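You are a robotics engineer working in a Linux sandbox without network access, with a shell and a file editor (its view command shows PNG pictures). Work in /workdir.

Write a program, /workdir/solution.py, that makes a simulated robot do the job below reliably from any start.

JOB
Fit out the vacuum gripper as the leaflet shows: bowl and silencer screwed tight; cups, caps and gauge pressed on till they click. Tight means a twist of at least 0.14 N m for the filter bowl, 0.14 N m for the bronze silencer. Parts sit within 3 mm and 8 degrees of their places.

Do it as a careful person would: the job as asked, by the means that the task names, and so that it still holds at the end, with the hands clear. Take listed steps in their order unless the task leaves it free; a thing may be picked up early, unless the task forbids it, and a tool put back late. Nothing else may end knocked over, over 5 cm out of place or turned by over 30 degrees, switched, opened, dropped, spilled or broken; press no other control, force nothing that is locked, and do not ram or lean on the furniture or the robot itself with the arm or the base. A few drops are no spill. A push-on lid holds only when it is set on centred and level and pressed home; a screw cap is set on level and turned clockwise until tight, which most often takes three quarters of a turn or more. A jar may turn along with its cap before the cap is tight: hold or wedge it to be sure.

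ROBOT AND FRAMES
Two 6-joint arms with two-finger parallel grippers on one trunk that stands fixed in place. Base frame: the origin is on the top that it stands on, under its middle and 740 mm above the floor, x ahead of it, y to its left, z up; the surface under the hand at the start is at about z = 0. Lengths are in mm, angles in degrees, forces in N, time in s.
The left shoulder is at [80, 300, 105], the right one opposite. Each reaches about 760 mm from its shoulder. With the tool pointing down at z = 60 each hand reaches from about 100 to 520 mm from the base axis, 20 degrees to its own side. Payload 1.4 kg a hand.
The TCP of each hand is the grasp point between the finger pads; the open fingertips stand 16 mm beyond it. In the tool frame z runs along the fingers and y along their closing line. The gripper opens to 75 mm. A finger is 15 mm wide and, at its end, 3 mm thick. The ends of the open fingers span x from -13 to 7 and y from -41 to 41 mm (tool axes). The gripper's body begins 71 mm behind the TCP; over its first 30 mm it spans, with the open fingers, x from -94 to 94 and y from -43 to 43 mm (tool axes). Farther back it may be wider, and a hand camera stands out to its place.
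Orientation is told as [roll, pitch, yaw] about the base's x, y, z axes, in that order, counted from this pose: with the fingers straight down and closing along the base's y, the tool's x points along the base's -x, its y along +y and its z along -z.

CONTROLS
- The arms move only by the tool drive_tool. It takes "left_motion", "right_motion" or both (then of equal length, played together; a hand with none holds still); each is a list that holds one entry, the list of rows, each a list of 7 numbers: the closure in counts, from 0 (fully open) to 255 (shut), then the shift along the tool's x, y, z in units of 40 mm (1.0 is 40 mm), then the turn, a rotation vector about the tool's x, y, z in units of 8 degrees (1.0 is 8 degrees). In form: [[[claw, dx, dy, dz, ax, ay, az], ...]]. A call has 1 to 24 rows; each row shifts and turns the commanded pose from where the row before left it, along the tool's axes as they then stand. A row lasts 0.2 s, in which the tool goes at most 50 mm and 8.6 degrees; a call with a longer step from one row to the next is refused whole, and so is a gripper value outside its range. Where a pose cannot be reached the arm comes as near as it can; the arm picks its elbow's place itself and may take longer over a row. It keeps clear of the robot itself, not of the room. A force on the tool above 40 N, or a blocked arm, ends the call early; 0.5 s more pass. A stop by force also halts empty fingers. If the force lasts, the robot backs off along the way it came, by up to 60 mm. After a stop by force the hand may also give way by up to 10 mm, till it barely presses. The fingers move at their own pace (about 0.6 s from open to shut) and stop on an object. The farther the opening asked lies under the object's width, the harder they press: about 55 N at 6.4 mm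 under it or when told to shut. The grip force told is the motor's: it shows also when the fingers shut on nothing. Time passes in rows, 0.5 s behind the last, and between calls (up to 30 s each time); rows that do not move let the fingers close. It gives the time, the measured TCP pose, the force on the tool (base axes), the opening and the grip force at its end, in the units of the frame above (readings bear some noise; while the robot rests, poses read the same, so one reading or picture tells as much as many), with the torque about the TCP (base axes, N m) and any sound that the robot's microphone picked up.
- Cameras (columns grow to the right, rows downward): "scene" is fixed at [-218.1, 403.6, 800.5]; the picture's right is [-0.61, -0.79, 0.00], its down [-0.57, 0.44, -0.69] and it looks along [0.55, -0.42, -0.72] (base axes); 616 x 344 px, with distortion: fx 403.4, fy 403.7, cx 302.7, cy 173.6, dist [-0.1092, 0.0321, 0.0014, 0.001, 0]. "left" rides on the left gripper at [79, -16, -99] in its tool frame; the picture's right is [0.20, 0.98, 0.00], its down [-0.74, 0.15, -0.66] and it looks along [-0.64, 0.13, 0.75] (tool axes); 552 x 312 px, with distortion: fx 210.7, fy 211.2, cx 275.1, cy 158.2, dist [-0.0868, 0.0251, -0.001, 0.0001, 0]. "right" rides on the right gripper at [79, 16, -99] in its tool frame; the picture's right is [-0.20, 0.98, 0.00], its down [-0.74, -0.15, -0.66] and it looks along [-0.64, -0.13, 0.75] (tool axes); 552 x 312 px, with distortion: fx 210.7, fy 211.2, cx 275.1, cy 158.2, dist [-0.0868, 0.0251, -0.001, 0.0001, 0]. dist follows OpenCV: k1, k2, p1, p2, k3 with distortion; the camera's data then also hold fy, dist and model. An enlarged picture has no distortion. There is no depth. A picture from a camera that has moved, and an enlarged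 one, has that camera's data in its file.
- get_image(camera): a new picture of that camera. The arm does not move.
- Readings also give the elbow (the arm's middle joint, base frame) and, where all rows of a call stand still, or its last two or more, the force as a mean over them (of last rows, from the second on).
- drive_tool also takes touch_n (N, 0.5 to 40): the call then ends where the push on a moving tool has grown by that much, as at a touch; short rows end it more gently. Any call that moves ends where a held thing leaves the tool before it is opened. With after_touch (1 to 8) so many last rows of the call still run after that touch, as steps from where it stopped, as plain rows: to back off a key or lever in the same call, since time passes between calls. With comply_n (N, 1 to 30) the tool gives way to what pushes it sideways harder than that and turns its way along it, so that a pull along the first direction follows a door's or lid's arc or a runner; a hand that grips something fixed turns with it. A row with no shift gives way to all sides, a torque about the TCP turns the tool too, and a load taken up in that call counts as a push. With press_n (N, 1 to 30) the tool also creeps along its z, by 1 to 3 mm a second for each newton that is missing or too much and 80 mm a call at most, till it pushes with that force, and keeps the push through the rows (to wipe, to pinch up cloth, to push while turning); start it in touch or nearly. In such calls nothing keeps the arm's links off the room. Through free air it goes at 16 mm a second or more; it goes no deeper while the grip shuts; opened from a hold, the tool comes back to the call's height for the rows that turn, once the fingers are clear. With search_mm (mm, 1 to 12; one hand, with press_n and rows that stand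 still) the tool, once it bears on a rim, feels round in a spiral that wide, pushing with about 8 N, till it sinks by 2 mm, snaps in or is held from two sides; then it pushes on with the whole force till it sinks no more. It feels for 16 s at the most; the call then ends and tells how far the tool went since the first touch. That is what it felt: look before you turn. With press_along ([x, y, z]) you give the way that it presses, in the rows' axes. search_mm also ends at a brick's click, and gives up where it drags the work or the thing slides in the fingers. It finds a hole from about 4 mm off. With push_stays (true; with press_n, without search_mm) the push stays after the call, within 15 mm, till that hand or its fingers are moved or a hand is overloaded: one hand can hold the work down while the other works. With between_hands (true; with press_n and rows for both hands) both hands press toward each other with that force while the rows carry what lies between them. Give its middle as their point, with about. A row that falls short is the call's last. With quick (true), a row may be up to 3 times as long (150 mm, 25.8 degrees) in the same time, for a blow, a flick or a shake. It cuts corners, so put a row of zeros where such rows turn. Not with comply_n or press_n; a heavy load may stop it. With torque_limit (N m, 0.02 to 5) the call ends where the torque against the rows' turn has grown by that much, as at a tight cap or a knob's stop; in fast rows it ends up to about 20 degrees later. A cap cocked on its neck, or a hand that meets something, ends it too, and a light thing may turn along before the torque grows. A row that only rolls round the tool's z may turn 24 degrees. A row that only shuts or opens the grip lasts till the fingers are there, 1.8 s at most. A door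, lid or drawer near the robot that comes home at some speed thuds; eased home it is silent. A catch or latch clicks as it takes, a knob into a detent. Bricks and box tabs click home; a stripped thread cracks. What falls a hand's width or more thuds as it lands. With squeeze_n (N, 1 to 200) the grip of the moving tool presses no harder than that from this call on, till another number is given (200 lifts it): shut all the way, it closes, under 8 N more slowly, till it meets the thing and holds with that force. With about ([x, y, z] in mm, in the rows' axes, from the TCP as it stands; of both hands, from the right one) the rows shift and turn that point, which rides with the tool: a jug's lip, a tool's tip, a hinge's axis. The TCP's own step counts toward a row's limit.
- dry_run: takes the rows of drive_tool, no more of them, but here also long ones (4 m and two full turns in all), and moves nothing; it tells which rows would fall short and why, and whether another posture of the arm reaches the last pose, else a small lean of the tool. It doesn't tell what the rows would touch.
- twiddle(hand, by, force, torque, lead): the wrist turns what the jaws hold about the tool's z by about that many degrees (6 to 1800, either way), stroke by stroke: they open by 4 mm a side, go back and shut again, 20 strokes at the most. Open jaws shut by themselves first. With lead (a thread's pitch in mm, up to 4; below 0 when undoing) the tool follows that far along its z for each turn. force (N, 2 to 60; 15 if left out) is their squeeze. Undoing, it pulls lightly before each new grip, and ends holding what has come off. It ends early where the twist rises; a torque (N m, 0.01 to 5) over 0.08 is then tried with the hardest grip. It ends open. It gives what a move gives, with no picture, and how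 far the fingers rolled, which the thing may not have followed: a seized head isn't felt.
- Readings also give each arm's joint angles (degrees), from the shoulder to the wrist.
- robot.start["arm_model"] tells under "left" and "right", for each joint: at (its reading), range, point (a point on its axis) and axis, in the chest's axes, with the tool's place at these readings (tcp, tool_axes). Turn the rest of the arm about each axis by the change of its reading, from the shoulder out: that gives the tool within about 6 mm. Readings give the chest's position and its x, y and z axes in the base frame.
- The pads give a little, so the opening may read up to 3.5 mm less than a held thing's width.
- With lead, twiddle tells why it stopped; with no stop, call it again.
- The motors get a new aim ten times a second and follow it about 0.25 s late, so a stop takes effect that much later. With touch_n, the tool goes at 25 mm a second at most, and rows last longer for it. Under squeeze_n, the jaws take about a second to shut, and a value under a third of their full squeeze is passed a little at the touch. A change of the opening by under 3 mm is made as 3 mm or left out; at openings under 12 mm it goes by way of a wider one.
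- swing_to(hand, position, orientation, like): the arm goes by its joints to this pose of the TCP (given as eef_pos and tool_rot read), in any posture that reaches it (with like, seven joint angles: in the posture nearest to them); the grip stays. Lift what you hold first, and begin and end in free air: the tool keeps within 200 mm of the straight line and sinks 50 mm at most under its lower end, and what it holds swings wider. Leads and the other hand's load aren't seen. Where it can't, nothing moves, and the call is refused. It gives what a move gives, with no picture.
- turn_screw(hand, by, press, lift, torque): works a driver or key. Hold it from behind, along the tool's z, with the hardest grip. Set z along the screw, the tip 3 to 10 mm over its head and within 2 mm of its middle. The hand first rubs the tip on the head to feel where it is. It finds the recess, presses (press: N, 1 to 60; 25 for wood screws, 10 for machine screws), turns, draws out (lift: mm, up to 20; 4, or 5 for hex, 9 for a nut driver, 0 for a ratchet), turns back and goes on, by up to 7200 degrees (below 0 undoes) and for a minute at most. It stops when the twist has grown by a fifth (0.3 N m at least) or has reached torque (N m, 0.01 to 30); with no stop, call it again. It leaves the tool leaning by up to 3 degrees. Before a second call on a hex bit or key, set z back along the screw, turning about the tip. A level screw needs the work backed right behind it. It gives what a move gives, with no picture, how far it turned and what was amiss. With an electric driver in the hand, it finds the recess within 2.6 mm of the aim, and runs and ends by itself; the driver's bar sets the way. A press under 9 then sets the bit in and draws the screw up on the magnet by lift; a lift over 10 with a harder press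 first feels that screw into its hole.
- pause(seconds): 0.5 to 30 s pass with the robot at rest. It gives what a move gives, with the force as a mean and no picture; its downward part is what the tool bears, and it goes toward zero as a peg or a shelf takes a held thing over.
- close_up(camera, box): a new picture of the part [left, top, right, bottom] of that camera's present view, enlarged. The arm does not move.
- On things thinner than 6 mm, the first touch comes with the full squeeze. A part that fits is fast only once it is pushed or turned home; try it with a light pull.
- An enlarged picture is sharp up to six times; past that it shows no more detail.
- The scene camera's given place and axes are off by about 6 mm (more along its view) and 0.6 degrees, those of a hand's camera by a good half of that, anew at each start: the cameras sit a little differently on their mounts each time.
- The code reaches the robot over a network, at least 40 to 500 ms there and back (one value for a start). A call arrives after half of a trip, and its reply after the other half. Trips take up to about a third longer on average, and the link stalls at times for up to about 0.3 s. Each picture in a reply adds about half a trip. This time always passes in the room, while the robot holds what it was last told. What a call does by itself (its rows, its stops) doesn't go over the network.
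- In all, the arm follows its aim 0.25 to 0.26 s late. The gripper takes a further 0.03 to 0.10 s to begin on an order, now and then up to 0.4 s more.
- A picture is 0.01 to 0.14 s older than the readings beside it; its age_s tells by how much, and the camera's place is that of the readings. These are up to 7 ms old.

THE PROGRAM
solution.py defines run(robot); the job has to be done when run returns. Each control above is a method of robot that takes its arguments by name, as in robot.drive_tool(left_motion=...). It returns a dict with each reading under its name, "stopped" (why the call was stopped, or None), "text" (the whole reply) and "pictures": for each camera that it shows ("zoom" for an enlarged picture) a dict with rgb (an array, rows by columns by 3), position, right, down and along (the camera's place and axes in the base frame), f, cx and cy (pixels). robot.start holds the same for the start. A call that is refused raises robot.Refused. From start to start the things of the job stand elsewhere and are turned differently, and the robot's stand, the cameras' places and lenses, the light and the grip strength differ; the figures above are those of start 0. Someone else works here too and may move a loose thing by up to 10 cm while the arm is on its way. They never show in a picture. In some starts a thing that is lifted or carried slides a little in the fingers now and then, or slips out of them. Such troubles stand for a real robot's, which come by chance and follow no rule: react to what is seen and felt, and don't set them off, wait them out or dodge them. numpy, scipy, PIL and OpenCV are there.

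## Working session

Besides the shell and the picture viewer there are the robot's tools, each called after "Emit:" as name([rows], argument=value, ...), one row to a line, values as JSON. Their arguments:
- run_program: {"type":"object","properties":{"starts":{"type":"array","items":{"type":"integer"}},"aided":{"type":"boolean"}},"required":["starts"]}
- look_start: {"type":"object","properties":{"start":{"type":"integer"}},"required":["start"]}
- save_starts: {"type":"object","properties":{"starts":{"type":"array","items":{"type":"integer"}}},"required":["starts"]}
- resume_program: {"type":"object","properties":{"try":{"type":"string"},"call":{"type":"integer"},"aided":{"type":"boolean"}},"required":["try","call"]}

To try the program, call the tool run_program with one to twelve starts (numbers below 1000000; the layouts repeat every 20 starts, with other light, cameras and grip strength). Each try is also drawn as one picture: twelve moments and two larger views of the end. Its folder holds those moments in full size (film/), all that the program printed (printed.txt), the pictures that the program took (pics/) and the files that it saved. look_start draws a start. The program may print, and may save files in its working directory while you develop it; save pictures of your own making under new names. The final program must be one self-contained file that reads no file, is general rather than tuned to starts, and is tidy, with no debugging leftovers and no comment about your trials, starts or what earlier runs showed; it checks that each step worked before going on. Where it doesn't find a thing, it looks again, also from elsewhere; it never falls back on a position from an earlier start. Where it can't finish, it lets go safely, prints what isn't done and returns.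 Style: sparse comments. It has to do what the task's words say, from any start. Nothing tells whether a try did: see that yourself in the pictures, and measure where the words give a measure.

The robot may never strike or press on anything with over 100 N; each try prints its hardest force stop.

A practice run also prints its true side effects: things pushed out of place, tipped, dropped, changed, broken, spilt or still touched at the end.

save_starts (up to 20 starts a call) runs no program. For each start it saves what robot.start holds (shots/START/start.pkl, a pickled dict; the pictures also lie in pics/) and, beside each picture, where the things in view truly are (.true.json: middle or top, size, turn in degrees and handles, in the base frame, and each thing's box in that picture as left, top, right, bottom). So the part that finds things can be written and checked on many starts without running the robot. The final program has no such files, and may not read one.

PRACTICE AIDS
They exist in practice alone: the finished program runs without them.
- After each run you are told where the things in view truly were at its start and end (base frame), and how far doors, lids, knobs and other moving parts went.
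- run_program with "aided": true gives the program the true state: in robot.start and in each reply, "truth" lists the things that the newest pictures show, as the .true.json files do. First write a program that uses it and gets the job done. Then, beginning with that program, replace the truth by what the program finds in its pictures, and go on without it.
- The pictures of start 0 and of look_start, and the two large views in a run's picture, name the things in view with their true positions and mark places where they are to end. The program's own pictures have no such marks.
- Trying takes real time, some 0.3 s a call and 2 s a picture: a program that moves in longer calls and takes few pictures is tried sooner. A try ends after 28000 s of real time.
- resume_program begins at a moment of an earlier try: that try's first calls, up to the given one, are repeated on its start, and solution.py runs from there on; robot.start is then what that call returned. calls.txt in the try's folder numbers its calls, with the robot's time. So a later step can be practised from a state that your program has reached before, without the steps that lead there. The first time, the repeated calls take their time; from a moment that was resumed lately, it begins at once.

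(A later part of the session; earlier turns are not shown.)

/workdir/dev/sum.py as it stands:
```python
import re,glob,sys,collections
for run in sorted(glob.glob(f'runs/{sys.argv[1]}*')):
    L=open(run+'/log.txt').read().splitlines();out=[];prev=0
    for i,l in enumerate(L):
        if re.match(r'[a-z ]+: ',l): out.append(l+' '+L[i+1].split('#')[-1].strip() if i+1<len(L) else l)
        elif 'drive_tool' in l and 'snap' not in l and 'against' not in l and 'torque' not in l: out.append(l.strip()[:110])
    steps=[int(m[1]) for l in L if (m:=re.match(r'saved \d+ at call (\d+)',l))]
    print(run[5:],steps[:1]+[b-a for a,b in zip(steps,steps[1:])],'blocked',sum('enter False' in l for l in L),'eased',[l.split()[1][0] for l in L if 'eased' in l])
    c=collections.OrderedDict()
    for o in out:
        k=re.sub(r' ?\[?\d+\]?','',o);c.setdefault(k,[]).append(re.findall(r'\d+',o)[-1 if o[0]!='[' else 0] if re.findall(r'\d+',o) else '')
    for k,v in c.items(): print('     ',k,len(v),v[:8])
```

Emit:
run_program(starts=[112,113,114,115,116,117,118,119,120,121,122,123])

```text
start 112: the program ran to its end; ended at 1356 s after 900 calls; force stops 0; side effects: none; picture: runs/030_start112/film.png
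truly, at the start (base frame, mm): spacer sleeve middle [514.0, -161.0, 13.0], turned -135.0 degrees; spacer sleeve middle [260.0, 10.0, 13.0], turned 177.0 degrees; spacer sleeve middle [344.0, 252.0, 13.0], turned -127.0 degrees; spacer sleeve middle [320.0, 114.0, 13.0], turned 25.0 degrees; filter element middle [441.0, -502.0, 13.0], turned 174.0 degrees; ejector cartridge middle [231.0, -39.0, 22.0], turned -153.0 degrees; suction cup middle [532.0, 141.0, 18.0], turned 93.0 degrees; suction cup middle [181.0, 28.0, 18.0], turned -94.0 degrees; suction cup middle [241.0, 75.0, 18.0], turned -23.0 degrees; suction cup middle [276.0, 195.0, 18.0], turned -55.0 degrees; filter bowl middle [501.0, -285.0, 22.0], turned -30.0 degrees; bronze silencer middle [509.0, -427.0, 16.0], turned -103.0 degrees; vacuum gauge middle [405.0, -346.0, 38.0], turned -74.0 degrees; parts stand middle [398.0, -322.0, 17.0], turned -74.0 degrees; gripper leaflet middle [675.0, -158.0, 133.0], turned -90.0 degrees
truly, at the end (base frame, mm): spacer sleeve middle [413.0, -45.0, 63.0], turned 143.0 degrees; spacer sleeve middle [356.0, -155.0, 63.0], turned -176.0 degrees; filter element middle [385.0, 19.0, 69.0], turned -118.0 degrees; suction cup middle [356.0, -155.0, 93.0], turned -5.0 degrees; suction cup middle [414.0, -45.0, 93.0], turned -124.0 degrees; suction cup middle [414.0, -155.0, 93.0], turned -47.0 degrees; suction cup middle [356.0, -45.0, 93.0], turned -61.0 degrees; blanking cap middle [414.0, -100.0, 59.0], turned 7.0 degrees; blanking cap middle [356.0, -100.0, 59.0], turned -147.0 degrees; filter bowl middle [385.0, 18.0, 68.0], turned 39.0 degrees; bronze silencer middle [413.0, -215.0, 69.0], turned -32.0 degrees; vacuum gauge middle [355.0, -215.0, 61.0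], turned 6.0 degrees; parts stand middle [398.0, -322.0, 17.0], turned -74.0 degrees
done All parts are fitted. calls 900 t 1355.4 cpu 197

start 113: the program ran to its end; ended at 1958 s after 1327 calls; force stops 0; side effects: none; picture: runs/030_start113/film.png
truly, at the start (base frame, mm): spacer sleeve middle [538.0, -36.0, 13.0], turned 36.0 degrees; spacer sleeve middle [304.0, 96.0, 13.0], turned -52.0 degrees; spacer sleeve middle [228.0, 21.0, 13.0], turned 127.0 degrees; spacer sleeve middle [473.0, 90.0, 13.0], turned -97.0 degrees; filter element middle [333.0, -575.0, 13.0], turned 68.0 degrees; ejector cartridge middle [229.0, -393.0, 22.0], turned -150.0 degrees; suction cup middle [325.0, 205.0, 18.0], turned -28.0 degrees; suction cup middle [371.0, 312.0, 18.0], turned -38.0 degrees; suction cup middle [161.0, 199.0, 18.0], turned 54.0 degrees; blanking cap middle [555.0, -357.0, 9.0], turned 14.0 degrees; blanking cap middle [129.0, -149.0, 9.0], turned 163.0 degrees; filter bowl middle [453.0, -317.0, 22.0], turned 68.0 degrees; bronze silencer middle [446.0, -420.0, 16.0], turned 96.0 degrees; vacuum gauge middle [312.0, -362.0, 38.0], turned -111.0 degrees; parts stand middle [321.0, -338.0, 17.0], turned -111.0 degrees; gripper leaflet middle [680.0, -125.0, 133.0], turned -89.0 degrees
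truly, at the end (base frame, mm): spacer sleeve middle [356.0, -155.0, 63.0], turned 10.0 degrees; spacer sleeve middle [414.0, -45.0, 63.0], turned 103.0 degrees; spacer sleeve middle [356.0, -44.0, 63.0], turned -75.0 degrees; filter element middle [385.0, 19.0, 69.0], turned 151.0 degrees; suction cup middle [414.0, -155.0, 93.0], turned -116.0 degrees; suction cup middle [414.0, -45.0, 93.0], turned -113.0 degrees; suction cup middle [356.0, -155.0, 93.0], turned -149.0 degrees; suction cup middle [356.0, -45.0, 93.0], turned 7.0 degrees; blanking cap middle [356.0, -100.0, 59.0], turned 47.0 degrees; blanking cap middle [414.0, -100.0, 59.0], turned 143.0 degrees; filter bowl middle [385.0, 18.0, 68.0], turned -160.0 degrees; bronze silencer middle [413.0, -215.0, 69.0], turned -70.0 degrees; vacuum gauge middle [355.0, -215.0, 61.0], turned -158.0 degrees; parts stand middle [321.0, -338.0, 17.0], turned -111.0 degrees
done All parts are fitted. calls 1327 t 1958.3 cpu 424

start 114: the program ran to its end; ended at 1179 s after 812 calls; force stops 0; side effects: none; picture: runs/030_start114/film.png
truly, at the start (base frame, mm): spacer sleeve middle [436.0, 264.0, 13.0], turned 28.0 degrees; spacer sleeve middle [487.0, 340.0, 13.0], turned -106.0 degrees; spacer sleeve middle [301.0, 4.0, 13.0], turned 56.0 degrees; spacer sleeve middle [474.0, 76.0, 13.0], turned 104.0 degrees; filter element middle [195.0, -4.0, 13.0], turned -106.0 degrees; ejector cartridge middle [525.0, -65.0, 22.0], turned 56.0 degrees; suction cup middle [231.0, 65.0, 18.0], turned -111.0 degrees; suction cup middle [306.0, 135.0, 18.0], turned -118.0 degrees; suction cup middle [466.0, -51.0, 18.0], turned -131.0 degrees; suction cup middle [155.0, 245.0, 18.0], turned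 -88.0 degrees; blanking cap middle [275.0, -343.0, 9.0], turned 39.0 degrees; blanking cap middle [506.0, -175.0, 9.0], turned -155.0 degrees; filter bowl middle [199.0, -86.0, 22.0], turned -97.0 degrees; bronze silencer middle [206.0, -300.0, 16.0], turned 14.0 degrees; vacuum gauge middle [443.0, -297.0, 38.0], turned -126.0 degrees; parts stand middle [457.0, -276.0, 17.0], turned -126.0 degrees
truly, at the end (base frame, mm): spacer sleeve middle [414.0, 55.0, 63.0], turned 7.0 degrees; spacer sleeve middle [414.0, -55.0, 63.0], turned -146.0 degrees; spacer sleeve middle [356.0, 55.0, 63.0], turned 62.0 degrees; spacer sleeve middle [356.0, -55.0, 63.0], turned 56.0 degrees; filter element middle [386.0, 118.0, 69.0], turned -65.0 degrees; ejector cartridge middle [413.0, -115.0, 50.0], turned 64.0 degrees; suction cup middle [414.0, 55.0, 93.0], turned -91.0 degrees; suction cup middle [414.0, -55.0, 93.0], turned -151.0 degrees; suction cup middle [356.0, -55.0, 93.0], turned -102.0 degrees; suction cup middle [356.0, 55.0, 93.0], turned 110.0 degrees; blanking cap middle [414.0, 0.0, 59.0], turned 90.0 degrees; blanking cap middle [356.0, 0.0, 59.0], turned -124.0 degrees; filter bowl middle [385.0, 118.0, 68.0], turned -37.0 degrees; bronze silencer middle [413.0, -115.0, 69.0], turned -55.0 degrees; vacuum gauge middle [355.0, -115.0, 61.0], turned -166.0 degrees; parts stand middle [457.0, -276.0, 17.0], turned -126.0 degrees
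done All parts are fitted. calls 812 t 1178.9 cpu 184

start 115: the program ran to its end; ended at 1273 s after 790 calls; force stops 0; side effects: none; picture: runs/030_start115/film.png
truly, at the start (base frame, mm): spacer sleeve middle [315.0, 415.0, 13.0], turned 5.0 degrees; spacer sleeve middle [397.0, 218.0, 13.0], turned -143.0 degrees; spacer sleeve middle [415.0, 284.0, 13.0], turned 11.0 degrees; spacer sleeve middle [542.0, 287.0, 13.0], turned 96.0 degrees; filter element middle [413.0, -205.0, 13.0], turned 113.0 degrees; ejector cartridge middle [210.0, -63.0, 22.0], turned -18.0 degrees; suction cup middle [143.0, 57.0, 18.0], turned 178.0 degrees; suction cup middle [225.0, 150.0, 18.0], turned 46.0 degrees; suction cup middle [315.0, 210.0, 18.0], turned -28.0 degrees; suction cup middle [463.0, 229.0, 18.0], turned -156.0 degrees; blanking cap middle [226.0, -358.0, 9.0], turned 108.0 degrees; blanking cap middle [452.0, -76.0, 9.0], turned -80.0 degrees; filter bowl middle [447.0, 8.0, 22.0], turned 90.0 degrees; bronze silencer middle [442.0, -373.0, 16.0], turned -161.0 degrees; vacuum gauge middle [312.0, -261.0, 38.0], turned -62.0 degrees; parts stand middle [300.0, -239.0, 17.0], turned -62.0 degrees
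truly, at the end (base frame, mm): spacer sleeve middle [364.0, 55.0, 63.0], turned -53.0 degrees; spacer sleeve middle [306.0, 55.0, 63.0], turned -171.0 degrees; spacer sleeve middle [364.0, -55.0, 63.0], turned -10.0 degrees; spacer sleeve middle [306.0, -55.0, 63.0], turned 37.0 degrees; filter element middle [335.0, 119.0, 69.0], turned 153.0 degrees; suction cup middle [364.0, 55.0, 93.0], turned -125.0 degrees; suction cup middle [364.0, -55.0, 93.0], turned 10.0 degrees; suction cup middle [306.0, 55.0, 93.0], turned 170.0 degrees; suction cup middle [306.0, -55.0, 93.0], turned -167.0 degrees; blanking cap middle [364.0, 0.0, 59.0], turned -171.0 degrees; blanking cap middle [306.0, 0.0, 59.0], turned -70.0 degrees; filter bowl middle [335.0, 118.0, 68.0], turned 111.0 degrees; bronze silencer middle [363.0, -115.0, 69.0], turned 39.0 degrees; vacuum gauge middle [305.0, -115.0, 61.0], turned -1.0 degrees; parts stand middle [300.0, -239.0, 17.0], turned -62.0 degrees
done All parts are fitted. calls 790 t 1273.3 cpu 177

start 116: the program ran to its end; ended at 1426 s after 812 calls; force stops 0; side effects: none; picture: runs/030_start116/film.png
truly, at the start (base frame, mm): spacer sleeve middle [329.0, 311.0, 13.0], turned 159.0 degrees; spacer sleeve middle [417.0, 446.0, 13.0], turned 45.0 degrees; spacer sleeve middle [315.0, 372.0, 13.0], turned -134.0 degrees; spacer sleeve middle [499.0, 278.0, 13.0], turned 141.0 degrees; filter element middle [395.0, -299.0, 13.0], turned -49.0 degrees; ejector cartridge middle [138.0, -148.0, 22.0], turned 52.0 degrees; suction cup middle [345.0, 233.0, 18.0], turned -52.0 degrees; suction cup middle [428.0, 190.0, 18.0], turned 26.0 degrees; suction cup middle [472.0, 119.0, 18.0], turned -20.0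 degrees; suction cup middle [105.0, 72.0, 18.0], turned -141.0 degrees; blanking cap middle [204.0, 0.0, 9.0], turned 176.0 degrees; filter bowl middle [330.0, -201.0, 22.0], turned 45.0 degrees; bronze silencer middle [226.0, -392.0, 16.0], turned -166.0 degrees; vacuum gauge middle [409.0, -200.0, 38.0], turned -116.0 degrees; parts stand middle [420.0, -178.0, 17.0], turned -116.0 degrees; gripper leaflet middle [626.0, 17.0, 133.0], turned -90.0 degrees
truly, at the end (base frame, mm): spacer sleeve middle [364.0, 55.0, 63.0], turned 120.0 degrees; spacer sleeve middle [364.0, -55.0, 63.0], turned -31.0 degrees; spacer sleeve middle [306.0, 55.0, 63.0], turned 155.0 degrees; spacer sleeve middle [306.0, -55.0, 63.0], turned 94.0 degrees; filter element middle [335.0, 117.0, 69.0], turned 35.0 degrees; suction cup middle [364.0, 55.0, 93.0], turned -75.0 degrees; suction cup middle [306.0, 55.0, 93.0], turned 38.0 degrees; suction cup middle [306.0, -55.0, 93.0], turned 1.0 degrees; suction cup middle [364.0, -55.0, 93.0], turned 170.0 degrees; blanking cap middle [364.0, 0.0, 59.0], turned 155.0 degrees; blanking cap middle [306.0, 0.0, 59.0], turned -159.0 degrees; filter bowl middle [335.0, 118.0, 68.0], turned -95.0 degrees; bronze silencer middle [363.0, -115.0, 69.0], turned -121.0 degrees; vacuum gauge middle [305.0, -115.0, 61.0], turned -176.0 degrees; parts stand middle [420.0, -178.0, 17.0], turned -116.0 degrees
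done All parts are fitted. calls 812 t 1425.5 cpu 194

start 117: the program ran to its end; ended at 1652 s after 882 calls; force stops 0; side effects: none; picture: runs/030_start117/film.png
truly, at the start (base frame, mm): spacer sleeve middle [222.0, 34.0, 13.0], turned 157.0 degrees; spacer sleeve middle [235.0, 207.0, 13.0], turned -20.0 degrees; spacer sleeve middle [612.0, 202.0, 13.0], turned 61.0 degrees; spacer sleeve middle [269.0, 299.0, 13.0], turned 159.0 degrees; filter element middle [480.0, 49.0, 13.0], turned 71.0 degrees; ejector cartridge middle [320.0, -180.0, 22.0], turned 112.0 degrees; suction cup middle [494.0, 152.0, 18.0], turned -84.0 degrees; suction cup middle [382.0, 296.0, 18.0], turned -44.0 degrees; suction cup middle [284.0, 243.0, 18.0], turned -99.0 degrees; suction cup middle [272.0, 90.0, 18.0], turned 39.0 degrees; blanking cap middle [533.0, -141.0, 9.0], turned -167.0 degrees; blanking cap middle [150.0, 27.0, 9.0], turned -79.0 degrees; filter bowl middle [293.0, -124.0, 22.0], turned 12.0 degrees; bronze silencer middle [289.0, -56.0, 16.0], turned -157.0 degrees; vacuum gauge middle [437.0, -186.0, 38.0], turned -119.0 degrees; parts stand middle [449.0, -164.0, 17.0], turned -119.0 degrees
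truly, at the end (base frame, mm): spacer sleeve middle [414.0, 105.0, 63.0], turned -174.0 degrees; spacer sleeve middle [356.0, 105.0, 63.0], turned -9.0 degrees; spacer sleeve middle [355.0, -5.0, 63.0], turned 76.0 degrees; spacer sleeve middle [413.0, -5.0, 63.0], turned 120.0 degrees; filter element middle [385.0, 167.0, 69.0], turned 31.0 degrees; suction cup middle [356.0, 105.0, 93.0], turned -44.0 degrees; suction cup middle [356.0, -5.0, 93.0], turned -123.0 degrees; suction cup middle [414.0, 105.0, 93.0], turned -102.0 degrees; suction cup middle [414.0, -5.0, 93.0], turned -1.0 degrees; blanking cap middle [356.0, 50.0, 59.0], turned -115.0 degrees; blanking cap middle [414.0, 50.0, 59.0], turned -53.0 degrees; filter bowl middle [385.0, 168.0, 68.0], turned 122.0 degrees; bronze silencer middle [413.0, -65.0, 69.0], turned 130.0 degrees; vacuum gauge middle [355.0, -65.0, 61.0], turned 172.0 degrees; parts stand middle [449.0, -164.0, 17.0], turned -119.0 degrees
done All parts are fitted. calls 882 t 1652.0 cpu 207

start 118: the program ran to its end; ended at 1382 s after 834 calls; force stops 0; side effects: none; picture: runs/030_start118/film.png
truly, at the start (base frame, mm): spacer sleeve middle [448.0, 22.0, 13.0], turned 122.0 degrees; spacer sleeve middle [405.0, -36.0, 13.0], turned -105.0 degrees; spacer sleeve middle [512.0, -199.0, 13.0], turned 47.0 degrees; spacer sleeve middle [329.0, 149.0, 13.0], turned 146.0 degrees; ejector cartridge middle [487.0, -586.0, 22.0], turned 40.0 degrees; suction cup middle [195.0, -71.0, 18.0], turned 42.0 degrees; suction cup middle [486.0, -36.0, 18.0], turned -70.0 degrees; suction cup middle [380.0, 231.0, 18.0], turned 150.0 degrees; suction cup middle [208.0, 18.0, 18.0], turned -101.0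 degrees; blanking cap middle [481.0, -253.0, 9.0], turned 37.0 degrees; blanking cap middle [419.0, -374.0, 9.0], turned -172.0 degrees; filter bowl middle [250.0, -281.0, 22.0], turned -35.0 degrees; bronze silencer middle [88.0, -461.0, 16.0], turned 11.0 degrees; vacuum gauge middle [426.0, -486.0, 38.0], turned -107.0 degrees; parts stand middle [433.0, -462.0, 17.0], turned -107.0 degrees; gripper leaflet middle [660.0, -184.0, 133.0], turned -95.0 degrees
truly, at the end (base frame, mm): spacer sleeve middle [414.0, -256.0, 63.0], turned 101.0 degrees; spacer sleeve middle [356.0, -255.0, 63.0], turned 66.0 degrees; spacer sleeve middle [414.0, -145.0, 63.0], turned 75.0 degrees; spacer sleeve middle [356.0, -145.0, 63.0], turned 113.0 degrees; filter element middle [385.0, -82.0, 69.0], turned -143.0 degrees; suction cup middle [414.0, -145.0, 93.0], turned 12.0 degrees; suction cup middle [414.0, -255.0, 93.0], turned -62.0 degrees; suction cup middle [356.0, -145.0, 93.0], turned -13.0 degrees; suction cup middle [356.0, -255.0, 93.0], turned -33.0 degrees; blanking cap middle [414.0, -200.0, 59.0], turned 54.0 degrees; blanking cap middle [356.0, -200.0, 59.0], turned -85.0 degrees; filter bowl middle [385.0, -82.0, 68.0], turned 83.0 degrees; bronze silencer middle [413.0, -315.0, 69.0], turned -31.0 degrees; vacuum gauge middle [355.0, -315.0, 61.0], turned -179.0 degrees; parts stand middle [433.0, -462.0, 17.0], turned -107.0 degrees
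done All parts are fitted. calls 834 t 1382.1 cpu 202

start 119: the program ran to its end; ended at 1416 s after 863 calls; force stops 0; side effects: none; picture: runs/030_start119/film.png
truly, at the start (base frame, mm): spacer sleeve middle [172.0, 169.0, 13.0], turned -175.0 degrees; spacer sleeve middle [245.0, 67.0, 13.0], turned 165.0 degrees; spacer sleeve middle [355.0, 220.0, 13.0], turned 164.0 degrees; spacer sleeve middle [487.0, 167.0, 13.0], turned -75.0 degrees; filter element middle [352.0, -234.0, 13.0], turned 63.0 degrees; ejector cartridge middle [201.0, -177.0, 22.0], turned -147.0 degrees; suction cup middle [449.0, 47.0, 18.0], turned -24.0 degrees; suction cup middle [119.0, 182.0, 18.0], turned -164.0 degrees; suction cup middle [177.0, 103.0, 18.0], turned -19.0 degrees; suction cup middle [462.0, 263.0, 18.0], turned -44.0 degrees; blanking cap middle [135.0, -45.0, 9.0], turned -118.0 degrees; blanking cap middle [257.0, 27.0, 9.0], turned 127.0 degrees; filter bowl middle [506.0, -392.0, 22.0], turned -98.0 degrees; bronze silencer middle [308.0, -351.0, 16.0], turned 55.0 degrees; vacuum gauge middle [446.0, -244.0, 38.0], turned -75.0 degrees; parts stand middle [439.0, -220.0, 17.0], turned -75.0 degrees
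truly, at the end (base frame, mm): spacer sleeve middle [364.0, -55.0, 63.0], turned 149.0 degrees; spacer sleeve middle [306.0, -55.0, 63.0], turned 125.0 degrees; spacer sleeve middle [364.0, 55.0, 63.0], turned -179.0 degrees; spacer sleeve middle [306.0, 55.0, 63.0], turned -111.0 degrees; filter element middle [335.0, 118.0, 69.0], turned 113.0 degrees; suction cup middle [306.0, 55.0, 93.0], turned -62.0 degrees; suction cup middle [306.0, -55.0, 93.0], turned -117.0 degrees; suction cup middle [364.0, 55.0, 93.0], turned -5.0 degrees; suction cup middle [364.0, -55.0, 93.0], turned -81.0 degrees; blanking cap middle [364.0, 0.0, 59.0], turned -151.0 degrees; blanking cap middle [306.0, 0.0, 59.0], turned 126.0 degrees; filter bowl middle [335.0, 118.0, 68.0], turned 61.0 degrees; bronze silencer middle [363.0, -115.0, 69.0], turned -38.0 degrees; vacuum gauge middle [305.0, -115.0, 61.0], turned -174.0 degrees; parts stand middle [439.0, -220.0, 17.0], turned -75.0 degrees
done All parts are fitted. calls 863 t 1415.6 cpu 199

start 120: the program ran to its end; ended at 1395 s after 767 calls; force stops 0; side effects: none; picture: runs/030_start120/film.png
truly, at the start (base frame, mm): spacer sleeve middle [210.0, 154.0, 13.0], turned 25.0 degrees; spacer sleeve middle [151.0, 68.0, 13.0], turned -26.0 degrees; spacer sleeve middle [426.0, 59.0, 13.0], turned 173.0 degrees; filter element middle [373.0, -561.0, 13.0], turned -111.0 degrees; ejector cartridge middle [244.0, -285.0, 22.0], turned -33.0 degrees; suction cup middle [286.0, 109.0, 18.0], turned 49.0 degrees; suction cup middle [66.0, 100.0, 18.0], turned 69.0 degrees; suction cup middle [192.0, -54.0, 18.0], turned -58.0 degrees; suction cup middle [519.0, 172.0, 18.0], turned 158.0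 degrees; blanking cap middle [467.0, -115.0, 9.0], turned 136.0 degrees; blanking cap middle [191.0, -164.0, 9.0], turned 65.0 degrees; filter bowl middle [463.0, -222.0, 22.0], turned -84.0 degrees; bronze silencer middle [278.0, -481.0, 16.0], turned 42.0 degrees; vacuum gauge middle [394.0, -378.0, 38.0], turned -116.0 degrees; parts stand middle [405.0, -356.0, 17.0], turned -116.0 degrees; gripper leaflet middle [629.0, -166.0, 133.0], turned -89.0 degrees
truly, at the end (base frame, mm): spacer sleeve middle [364.0, -155.0, 63.0], turned -15.0 degrees; spacer sleeve middle [364.0, -46.0, 63.0], turned -59.0 degrees; spacer sleeve middle [306.0, -155.0, 63.0], turned -142.0 degrees; spacer sleeve middle [306.0, -45.0, 63.0], turned 167.0 degrees; filter element middle [335.0, 19.0, 69.0], turned -20.0 degrees; suction cup middle [306.0, -45.0, 93.0], turned -3.0 degrees; suction cup middle [364.0, -155.0, 93.0], turned 79.0 degrees; suction cup middle [364.0, -45.0, 93.0], turned -80.0 degrees; suction cup middle [306.0, -155.0, 93.0], turned 135.0 degrees; blanking cap middle [306.0, -100.0, 59.0], turned 144.0 degrees; blanking cap middle [364.0, -100.0, 59.0], turned 54.0 degrees; filter bowl middle [335.0, 18.0, 68.0], turned 5.0 degrees; bronze silencer middle [363.0, -215.0, 69.0], turned -18.0 degrees; vacuum gauge middle [305.0, -215.0, 61.0], turned -176.0 degrees; parts stand middle [405.0, -356.0, 17.0], turned -116.0 degrees
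done All parts are fitted. calls 767 t 1394.7 cpu 163

start 121: the program ran to its end; ended at 1290 s after 770 calls; force stops 0; side effects: none; picture: runs/030_start121/film.png
truly, at the start (base frame, mm): spacer sleeve middle [233.0, 211.0, 13.0], turned 140.0 degrees; spacer sleeve middle [437.0, 208.0, 13.0], turned 122.0 degrees; spacer sleeve middle [283.0, 347.0, 13.0], turned 105.0 degrees; filter element middle [460.0, -208.0, 13.0], turned -16.0 degrees; ejector cartridge middle [156.0, -20.0, 22.0], turned 21.0 degrees; suction cup middle [114.0, 137.0, 18.0], turned -69.0 degrees; suction cup middle [231.0, 125.0, 18.0], turned -64.0 degrees; suction cup middle [154.0, 48.0, 18.0], turned -55.0 degrees; suction cup middle [420.0, 398.0, 18.0], turned 128.0 degrees; blanking cap middle [216.0, -213.0, 9.0], turned 96.0 degrees; blanking cap middle [399.0, -114.0, 9.0], turned -21.0 degrees; filter bowl middle [348.0, -344.0, 22.0], turned -116.0 degrees; bronze silencer middle [235.0, -59.0, 16.0], turned 123.0 degrees; vacuum gauge middle [389.0, -232.0, 38.0], turned -81.0 degrees; parts stand middle [385.0, -207.0, 17.0], turned -81.0 degrees; gripper leaflet middle [598.0, -67.0, 133.0], turned -87.0 degrees
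truly, at the end (base frame, mm): spacer sleeve middle [306.0, -6.0, 63.0], turned 84.0 degrees; spacer sleeve middle [363.0, -5.0, 63.0], turned 96.0 degrees; filter element middle [335.0, 168.0, 69.0], turned 110.0 degrees; suction cup middle [306.0, 105.0, 93.0], turned -18.0 degrees; suction cup middle [306.0, -5.0, 93.0], turned -92.0 degrees; suction cup middle [364.0, 105.0, 93.0], turned -21.0 degrees; suction cup middle [364.0, -5.0, 93.0], turned 71.0 degrees; blanking cap middle [364.0, 50.0, 59.0], turned 136.0 degrees; blanking cap middle [306.0, 50.0, 59.0], turned 112.0 degrees; filter bowl middle [335.0, 168.0, 68.0], turned 125.0 degrees; bronze silencer middle [363.0, -65.0, 69.0], turned 131.0 degrees; vacuum gauge middle [305.0, -65.0, 61.0], turned -129.0 degrees; parts stand middle [385.0, -207.0, 17.0], turned -81.0 degrees
done All parts are fitted. calls 770 t 1290.2 cpu 171

start 122: the program ran to its end; ended at 1718 s after 929 calls; force stops 0; side effects: none; picture: runs/030_start122/film.png
truly, at the start (base frame, mm): spacer sleeve middle [301.0, 134.0, 13.0], turned 123.0 degrees; spacer sleeve middle [538.0, 31.0, 13.0], turned -123.0 degrees; spacer sleeve middle [487.0, 309.0, 13.0], turned 25.0 degrees; spacer sleeve middle [269.0, 292.0, 13.0], turned 92.0 degrees; filter element middle [209.0, 26.0, 13.0], turned 44.0 degrees; ejector cartridge middle [475.0, -61.0, 22.0], turned -177.0 degrees; suction cup middle [259.0, 207.0, 18.0], turned 176.0 degrees; suction cup middle [367.0, 151.0, 18.0], turned -77.0 degrees; suction cup middle [340.0, 224.0, 18.0], turned 67.0 degrees; suction cup middle [517.0, 207.0, 18.0], turned 62.0 degrees; blanking cap middle [266.0, -48.0, 9.0], turned -111.0 degrees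; blanking cap middle [106.0, -87.0, 9.0], turned -51.0 degrees; filter bowl middle [421.0, -395.0, 22.0], turned 80.0 degrees; bronze silencer middle [299.0, -216.0, 16.0], turned 25.0 degrees; vacuum gauge middle [305.0, -338.0, 38.0], turned -91.0 degrees; parts stand middle [306.0, -313.0, 17.0], turned -91.0 degrees
truly, at the end (base frame, mm): spacer sleeve middle [414.0, -105.0, 63.0], turned 118.0 degrees; spacer sleeve middle [356.0, -105.0, 63.0], turned -113.0 degrees; spacer sleeve middle [356.0, 5.0, 63.0], turned -23.0 degrees; spacer sleeve middle [414.0, 5.0, 63.0], turned 56.0 degrees; filter element middle [385.0, 68.0, 69.0], turned 67.0 degrees; suction cup middle [414.0, 5.0, 93.0], turned 172.0 degrees; suction cup middle [356.0, 5.0, 93.0], turned -143.0 degrees; suction cup middle [356.0, -105.0, 93.0], turned -17.0 degrees; suction cup middle [414.0, -105.0, 93.0], turned 17.0 degrees; blanking cap middle [414.0, -50.0, 59.0], turned -130.0 degrees; blanking cap middle [356.0, -50.0, 59.0], turned -88.0 degrees; filter bowl middle [385.0, 68.0, 68.0], turned -138.0 degrees; bronze silencer middle [413.0, -165.0, 69.0], turned 9.0 degrees; vacuum gauge middle [355.0, -165.0, 61.0], turned 23.0 degrees; parts stand middle [305.0, -313.0, 17.0], turned -91.0 degrees
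done All parts are fitted. calls 929 t 1717.6 cpu 238

start 123: the program ran to its end; ended at 1142 s after 767 calls; force stops 0; side effects: none; picture: runs/030_start123/film.png
truly, at the start (base frame, mm): spacer sleeve middle [533.0, 53.0, 13.0], turned -88.0 degrees; spacer sleeve middle [284.0, 236.0, 13.0], turned 179.0 degrees; spacer sleeve middle [270.0, 382.0, 13.0], turned -146.0 degrees; spacer sleeve middle [483.0, 287.0, 13.0], turned -85.0 degrees; filter element middle [219.0, -268.0, 13.0], turned -62.0 degrees; ejector cartridge middle [533.0, -308.0, 22.0], turned 87.0 degrees; suction cup middle [428.0, 291.0, 18.0], turned -59.0 degrees; suction cup middle [304.0, 33.0, 18.0], turned 110.0 degrees; suction cup middle [465.0, 4.0, 18.0], turned 60.0 degrees; suction cup middle [501.0, 170.0, 18.0], turned 128.0 degrees; blanking cap middle [526.0, -96.0, 9.0], turned 8.0 degrees; blanking cap middle [402.0, -341.0, 9.0], turned -92.0 degrees; filter bowl middle [298.0, -112.0, 22.0], turned -47.0 degrees; bronze silencer middle [380.0, -217.0, 16.0], turned 97.0 degrees; vacuum gauge middle [443.0, -261.0, 38.0], turned -102.0 degrees; parts stand middle [448.0, -237.0, 17.0], turned -102.0 degrees
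truly, at the end (base frame, mm): spacer sleeve middle [356.0, -5.0, 63.0], turned -69.0 degrees; spacer sleeve middle [413.0, 105.0, 63.0], turned 171.0 degrees; spacer sleeve middle [356.0, 105.0, 63.0], turned -113.0 degrees; filter element middle [385.0, 168.0, 69.0], turned 91.0 degrees; suction cup middle [414.0, 105.0, 93.0], turned -87.0 degrees; suction cup middle [356.0, 105.0, 93.0], turned 131.0 degrees; suction cup middle [356.0, -5.0, 93.0], turned 32.0 degrees; suction cup middle [414.0, -5.0, 93.0], turned 130.0 degrees; blanking cap middle [356.0, 50.0, 59.0], turned 49.0 degrees; blanking cap middle [414.0, 50.0, 59.0], turned -43.0 degrees; filter bowl middle [385.0, 168.0, 68.0], turned -146.0 degrees; bronze silencer middle [413.0, -65.0, 69.0], turned 46.0 degrees; vacuum gauge middle [355.0, -65.0, 61.0], turned -160.0 degrees; parts stand middle [448.0, -237.0, 17.0], turned -102.0 degrees
done All parts are fitted. calls 767 t 1141.7 cpu 177
```

```bash
cd /workdir && python3 dev/sum.py 030 && rm -rf /tmp/src_C && cp -r src /tmp/src_C
```

```text
030_start112 [120, 34, 47, 32, 104, 32, 153, 33, 37, 33, 37, 41, 44, 47, 46, 56] blocked 4 eased ['T', 'T']
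      silencer: no room for that grasp 1 ['372']
030_start113 [149, 33, 34, 30, 120, 34, 118, 34, 35, 43, 42, 64, 211, 63, 193, 120] blocked 6 eased ['T']
      cup: it is not in the fingers 2 ['768', '839']
      cup: no room for that grasp 1 ['1013']
      cup: it is no longer where it was 2 ['1044', '1109']
      cup: it cannot be grasped 1 ['1203']
030_start114 [73, 34, 31, 35, 96, 36, 106, 33, 36, 41, 37, 53, 35, 61, 62, 39] blocked 3 eased ['T']
      sleeve: no room for that grasp 2 ['561', '568']
      cup: no free way 6 ['709', '713', '717', '721', '725', '731']
030_start115 [87, 37, 31, 32, 96, 36, 105, 33, 34, 37, 36, 34, 47, 46, 59, 36] blocked 4 eased ['T', 'T']
       drive_tool: stopped in row (left hand): the held thing left the tool; the commanded pose is now the me 1 ['629']
      cup: it has turned in the fingers 1 ['724']
030_start116 [71, 32, 32, 36, 110, 37, 158, 34, 35, 34, 32, 37, 41, 38, 34, 47] blocked 5 eased ['T']
      silencer: no free way 2 ['320', '326']
030_start117 [108, 31, 53, 33, 86, 35, 116, 36, 35, 36, 33, 35, 48, 44, 70, 79] blocked 4 eased ['T']
      cup: it is not in the fingers 1 ['756']
030_start118 [92, 34, 31, 31, 87, 32, 105, 33, 37, 37, 34, 62, 44, 50, 67, 54] blocked 2 eased ['T', 'T']
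       drive_tool: head pan, tilt: [-.,. 559 ['4', '6', '7', '10', '13', '16', '19', '20']
      sleeve: it has turned in the fingers 1 ['566']
      cup: it is no longer where it was 1 ['662']
030_start119 [91, 36, 32, 31, 117, 34, 133, 35, 35, 39, 40, 35, 42, 68, 35, 56] blocked 2 eased ['T']
       drive_tool: stopped in row (right hand): the held thing left the tool; the commanded pose is now the m 1 ['373']
      silencer: stopped on the way 1 ['373']
       drive_tool: right hand out of reach, approached as far as the arm can: row (row: the arm would meet  1 ['708']
      cup: the fingers met something 1 ['708']
030_start120 [74, 29, 30, 31, 95, 35, 98, 37, 36, 40, 33, 38, 43, 40, 35, 68] blocked 4 eased ['T', 'T']
030_start121 [60, 31, 32, 55, 104, 37, 131, 33, 37, 35, 34, 33, 42, 35, 31, 35] blocked 4 eased ['T']
      silencer: it is no longer where it was 1 ['325']
030_start122 [117, 40, 30, 31, 116, 46, 137, 36, 37, 39, 41, 43, 45, 39, 71, 57] blocked 4 eased ['T']
      cup: it is not in the fingers 1 ['822']
030_start123 [63, 38, 30, 49, 82, 35, 146, 35, 37, 39, 32, 33, 39, 36, 32, 37] blocked 1 eased []
```

View /workdir/runs/030_start113/film.png

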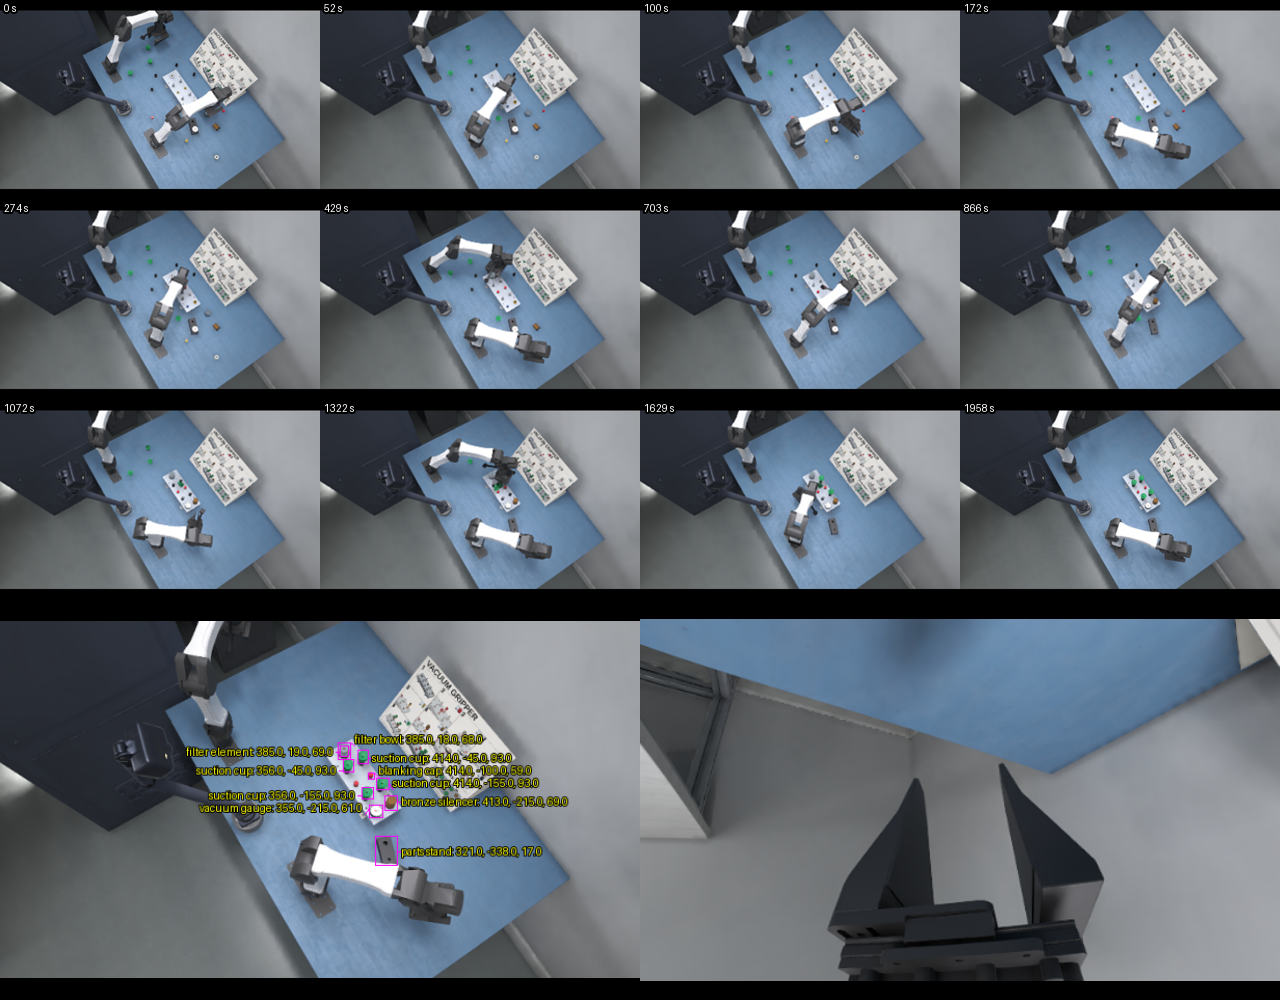

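```bash
cd /workdir && cat dev/tr.py; for s in 113 117 122; do echo "== $s"; grep -B14 -A3 "cup: it is not in the fingers" runs/030_start$s/log.txt | cut -c1-190; done; echo == 115; grep -B10 -A8 "left the tool" runs/030_start115/log.txt | cut -c1-190; grep -m2 "head pan" runs/030_start118/log.txt
```

```text
import sys,re,glob
run=glob.glob(f'runs/{sys.argv[1]}*')[0];L=open(run+'/log.txt').read().splitlines()
if len(sys.argv)>2: i=[k for k,l in enumerate(L) if l.startswith(f'saved {sys.argv[2]} ')][0]
else: i=max(k for k,l in enumerate(L) if l.startswith('saved'))
n=int(sys.argv[3]) if len(sys.argv)>3 else 22
out=[re.sub(' +',' ',l)[:130] for l in L[i:] if re.search(r'DROP|^[a-z ]+: |survey|search deck|plan|set down|saved|enter|press|result|drive_tool',l)]
print('\n'.join(out[:n]))
== 113
      [767] held 0.27 64 [-0.7 -1.   1.2 -0.   2.7 -0.1]
    held 0.27 64 [-0.7 -1.   1.2 -0.   2.7 -0.1] # 767
      [767] held 0.25 69 [ 9.6 -1.4 -1.6 -1.2 -3.  -0.6]
    held 0.25 69 [ 9.6 -1.4 -1.6 -1.2 -3.  -0.6] # 767
      [767] held 0.29 51 [-3.4 -1.7 -3.7 -5.5  9.5 -0. ]
    held 0.29 51 [-3.4 -1.7 -3.7 -5.5  9.5 -0. ] # 767
      [767] held 0.21 48 [ 1.4  5.1  7.6  1.7 -3.9  1.8]
    held 0.21 48 [ 1.4  5.1  7.6  1.7 -3.9  1.8] # 767
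      [767] held 0.27 29 [-5.6 -0.   2.7 -0.6 -5.2  0.3]
    held 0.27 29 [-5.6 -0.   2.7 -0.6 -5.2  0.3] # 767
      [767] held 0.26 65 [ 4.2  5.8  4.3  5.3 -1.9  9.9]
    held 0.26 65 [ 4.2  5.8  4.3  5.3 -1.9  9.9] # 767
      [767] held 0.26 21 [-4.2  1.3  0.6  1.  -0.8 -0.6]
    held 0.26 21 [-4.2  1.3  0.6  1.  -0.8 -0.6] # 767
cup: it is not in the fingers
   TROUBLE # 768
   survey 4 ['cup'] # 773
   search deck # 798
--
      [838] held 0.24 54 [-1.2  1.8 -1.  -0.2  2.1 -0.2]
    held 0.24 54 [-1.2  1.8 -1.  -0.2  2.1 -0.2] # 838
      [838] held 0.26 70 [ 11.3   1.8 -11.    1.7  -7.4   1.6]
    held 0.26 70 [ 11.3   1.8 -11.    1.7  -7.4   1.6] # 838
      [838] held 0.28 43 [-4.5  2.  -0.6  0.5 -3.7  0.2]
    held 0.28 43 [-4.5  2.  -0.6  0.5 -3.7  0.2] # 838
      [838] held 0.28 52 [-8.   9.8  5.5  7.6  5.2  9.2]
    held 0.28 52 [-8.   9.8  5.5  7.6  5.2  9.2] # 838
      [838] held 0.28 37 [-5.6 -0.6 -7.  -8.3 -3.3  2. ]
    held 0.28 37 [-5.6 -0.6 -7.  -8.3 -3.3  2. ] # 838
      [838] held 0.26 69 [ -5.8   3.5 -11.6   2.1   0.8   5.1]
    held 0.26 69 [ -5.8   3.5 -11.6   2.1   0.8   5.1] # 838
      [838] held 0.29 29 [-12.2   0.4  -3.   -6.1   5.3   3.2]
    held 0.29 29 [-12.2   0.4  -3.   -6.1   5.3   3.2] # 838
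cup: it is not in the fingers
   TROUBLE # 839
   survey 4 ['cup'] # 844
   search deck # 874
== 117
      [755] held 0.41 81 [ 1.3 -0.7  1.7 -0.4  1.9 -0. ]
    held 0.41 81 [ 1.3 -0.7  1.7 -0.4  1.9 -0. ] # 755
      [755] held 0.32 85 [ 9.6 -0.7  0.4 -7.8 -0.3 -3.3]
    held 0.32 85 [ 9.6 -0.7  0.4 -7.8 -0.3 -3.3] # 755
      [755] held 0.32 59 [-1.3 -0.5 -2.8 -7.7  6.8  1.3]
    held 0.32 59 [-1.3 -0.5 -2.8 -7.7  6.8  1.3] # 755
      [755] held 0.27 63 [ 1.7 -1.   8.8 -0.5 -9.4 -0.6]
    held 0.27 63 [ 1.7 -1.   8.8 -0.5 -9.4 -0.6] # 755
      [755] held 0.28 41 [-3.1 -2.6 -5.4 -9.8  1.7  4.7]
    held 0.28 41 [-3.1 -2.6 -5.4 -9.8  1.7  4.7] # 755
      [755] held 0.30 58 [ -3.2   2.3  10.5  -0.8 -10.3  -1.3]
    held 0.30 58 [ -3.2   2.3  10.5  -0.8 -10.3  -1.3] # 755
      [755] held 0.29 33 [ 4.6  0.1 -5.1 -6.6  0.7  5.8]
    held 0.29 33 [ 4.6  0.1 -5.1 -6.6  0.7  5.8] # 755
cup: it is not in the fingers
   TROUBLE # 756
   survey 4 ['cup'] # 761
cup plan  open 55 along 0.0 left tilt 14 lean 14 at [495.8 144.4  18.1] # 766
== 122
      [821] held 0.19 44 [ 0.9  2.9  2.6 -0.3  0.6 -0.1]
    held 0.19 44 [ 0.9  2.9  2.6 -0.3  0.6 -0.1] # 821
      [821] held 0.21 53 [ 3.5 -4.9  6.8 -4.4 -7.6 -2.7]
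    held 0.21 53 [ 3.5 -4.9  6.8 -4.4 -7.6 -2.7] # 821
      [821] held 0.31 52 [-2.5  1.6 -3.5  8.4  3.  -0.2]
    held 0.31 52 [-2.5  1.6 -3.5  8.4  3.  -0.2] # 821
      [821] held 0.27 61 [ 1.2 -5.9 11.1 -7.5 -8.1 -8.1]
    held 0.27 61 [ 1.2 -5.9 11.1 -7.5 -8.1 -8.1] # 821
      [821] held 0.25 30 [ 6.7 -1.2 -6.2  4.8 -3.1 -1.5]
    held 0.25 30 [ 6.7 -1.2 -6.2  4.8 -3.1 -1.5] # 821
      [821] held 0.24 54 [ -4.6  -8.1   4.9  -7.5   2.  -14.6]
    held 0.24 54 [ -4.6  -8.1   4.9  -7.5   2.  -14.6] # 821
      [821] held 0.31 32 [-0.3 -1.5 -3.   6.5  7.  -4.2]
    held 0.31 32 [-0.3 -1.5 -3.   6.5  7.  -4.2] # 821
cup: it is not in the fingers
   TROUBLE # 822
   survey 4 ['cup'] # 827
cup plan  open 55 along 0.0 left tilt 14 lean 14 at [370.3 165.5  17.4] # 833
== 115
    held 0.97 96 [-0.2 -0.   0.6  0.9  0.2  0.2] # 576
    held 0.98 96 [ 0.  -0.  -0.  -0.1  0.1 -0. ] # 579
    enter True foot [-0.  -0.7 36.1] lean [-0.2  0.1] F [ 1.3 -2.2  0.4] tq [1. 3. 1.] lag [ 3.7  0.2 -2.3] w 17.8 # 586
    mount True foot [0.2 0.4 3.6] lean [-0.   0.1] F [ 0.5 -1.1  2.2] tq [ 4. -1. -1.] lag [3.6 0.7 3.3] w 17.8 # 593
   result -0.4
saved 11 at call 598 t 980.8
cup plan  open 55 along 0.0 left tilt 7 lean 7 at [146.4  61.8  18.1] # 598
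    held 0.81 126 [ 0.7  0.5 -0.3  1.3 -0.9  0.2] # 608
    held 0.84 130 [ 0.1  0.1 -0.1  0.3 -0.   0. ] # 611
    enter False foot [ 0.3 -0.1 39.2] lean [-0.4  0.4] F [ 2.6 -1.9  5. ] tq [2. 4. 5.] lag [2.1 2.1 8.4] w 26.2 # 627
      [629] drive_tool: stopped in row 2 (left hand): the held thing left the tool; the commanded pose is now the measured one
    ease False foot [-0.6  0.5 29.8] lean [ 0.6 -0.3] F [0.2 0.8 0. ] tq [-1. -2. -4.] lag [0. 0. 0.] w 33.2 # 629
    ease True foot [-0.6  0.5 29.8] lean [ 0.6 -0.3] F [0.2 0.8 0. ] tq [-1. -2. -4.] lag [0. 0. 0.] w 33.2 # 629
    held 0.92 161 [ 1.4 -0.1  0.9 -0.1 -0.7  0. ] # 630
    held 0.93 155 [ 1.4 -0.2 -0.1 -0.1 -0.6  0. ] # 634
    eased True foot [ 0.5  0.4 31.3] lean [-0.  0.] F [-0.8  1.2  0.6] tq [-2.  0.  1.] lag [-0.6  0.7  0.2] w 32.8 # 634
      [640] drive_tool: heard: snap
    press True foot [ 0.1 -0.7 27.9] lean [-0.8  0.8] F [-0.2  1.  13.8] tq [28. -5.  4.] lag [-1.2  0.4 33. ] w 32.1 # 640
   result -1.2
      [4] drive_tool: head pan, tilt: [-26.9, 49.4]
      [6] drive_tool: head pan, tilt: [-26.9, 49.4]
```

```bash
cd /workdir && f(){ awk -v a=$2 -v b=$3 '{if(match($0,/# [0-9]+/)){n=substr($0,RSTART+2,RLENGTH-2)+0}} n>=a&&n<=b' runs/030_start$1/log.txt | grep -v '^      \[[0-9]*\] held' | awk '!/^    held 0\.[0-3]/' | cut -c1-170; }; for a in "113 735 772" "113 810 842" "117 725 760" "122 795 825"; do echo == $a; f $a; done; ls runs/030_start113/n07[4-6]*.jpg runs/030_start117/n07[3-5]*.jpg runs/030_start122/n08[0-2]*.jpg | xargs -n1 basename | tr '\n' ' '
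```

```text
== 113 735 772
cup plan  open 55 along 0.0 right tilt 14 lean 14 at [ 279.8 -233.5   18.1] # 736
    held 0.75 143 [ 0.4  0.9 -0.9  1.2  0.2  0.3] # 746
    held 0.69 131 [ 0.4  0.1 -0.3  0.4 -0.2  0.1] # 749
    enter False foot [-0.5 -0.5 39.5] lean [-0.2 -0.1] F [-3.  -2.7  1.1] tq [8. 2. 2.] lag [-6.1 -2.2 12.5] w 25.2 # 764
    ease True foot [ 0.8  0.4 27.1] lean [0.5 0.4] F [-1.3 -1.5 -0.3] tq [ 2.  2. -3.] lag [-4.6 -1.1  2.8] w 33.2 # 766
    ease True foot [ 0.8  0.4 27.1] lean [0.5 0.4] F [-1.3 -1.5 -0.3] tq [ 2.  2. -3.] lag [-4.6 -1.1  2.8] w 33.2 # 766
cup: it is not in the fingers
   TROUBLE # 768
== 113 810 842
    held 0.71 153 [ 1.8  0.6 -0.   0.9  0.1  0.4] # 820
    held 0.78 164 [ 0.3  0.9  1.3  1.4 -1.7  0.6] # 823
    enter False foot [ 1.1  0.9 39.4] lean [-0.5 -0.5] F [1.2 0.8 3.7] tq [ 0.  4. -1.] lag [-5.7  1.1 10.4] w 25.5 # 835
    ease True foot [ 0.4 -0.3 30.9] lean [-0.1  0. ] F [-0.3 -0.5  0.1] tq [0. 6. 0.] lag [-6.2  0.1  4.7] w 32.5 # 837
    ease True foot [ 0.4 -0.3 30.9] lean [-0.1  0. ] F [-0.3 -0.5  0.1] tq [0. 6. 0.] lag [-6.2  0.1  4.7] w 32.5 # 837
cup: it is not in the fingers
   TROUBLE # 839
== 117 725 760
cup plan  open 55 along 0.0 left tilt 7 lean 7 at [385.  290.5  18.1] # 729
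    held 0.82 132 [ 0.5  0.2 -0.9 -0.4  0.  -0. ] # 739
    held 0.84 133 [ 0.2 -0.2 -0.1 -0.2 -0.1 -0. ] # 742
    enter False foot [ 0.8  0.3 40.1] lean [-0.6  0.3] F [ 2.1 -2.   6.7] tq [ 4. -1.  1.] lag [ 0.1 -1.2  9.2] w 26.1 # 752
    ease True foot [-1.4  1.5 28. ] lean [ 0.7 -0.4] F [-1.5  0.1  0.6] tq [ 0.  7. -3.] lag [-1.5 -0.3 -0.2] w 33.0 # 754
    ease True foot [-1.4  1.5 28. ] lean [ 0.7 -0.4] F [-1.5  0.1  0.6] tq [ 0.  7. -3.] lag [-1.5 -0.3 -0.2] w 33.0 # 754
    held 0.41 81 [ 1.3 -0.7  1.7 -0.4  1.9 -0. ] # 755
cup: it is not in the fingers
   TROUBLE # 756
== 122 795 825
cup plan  open 55 along 0.0 left tilt 14 lean 14 at [342.6 234.8  18.1] # 797
    held 0.74 146 [ 0.8 -0.1 -0.8 -0.5  0.5 -0.1] # 805
    held 0.73 144 [-0.3  0.1  0.3  0.  -0.1  0. ] # 808
    enter False foot [ 0.3 -0.6 40.2] lean [-0.4  0.3] F [-1.7  0.8  2.6] tq [6. 1. 2.] lag [ 1.3  0.7 11.5] w 26.3 # 818
    ease True foot [-0.7  0.8 28.9] lean [ 0.6 -0.6] F [-0.8  0.3  1. ] tq [5. 0. 3.] lag [0.7 1.6 2.6] w 33.3 # 820
    ease True foot [-0.7  0.8 28.9] lean [ 0.6 -0.6] F [-0.8  0.3  1. ] tq [5. 0. 3.] lag [0.7 1.6 2.6] w 33.3 # 820
cup: it is not in the fingers
   TROUBLE # 822
n0742_loose.jpg n0746_held.jpg n0749_held.jpg n0750_manifold.jpg n0752_manifold.jpg n0767_held.jpg n0734_loose.jpg n0736_loose.jpg n0739_held.jpg n0742_held.jpg n0743_manifold.jpg n0745_manifold.jpg n0755_held.jpg n0800_loose.jpg n0800_manifold.jpg n0802_loose.jpg n0805_held.jpg n0808_held.jpg n0809_manifold.jpg n0811_manifold.jpg n0821_held.jpg 
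```

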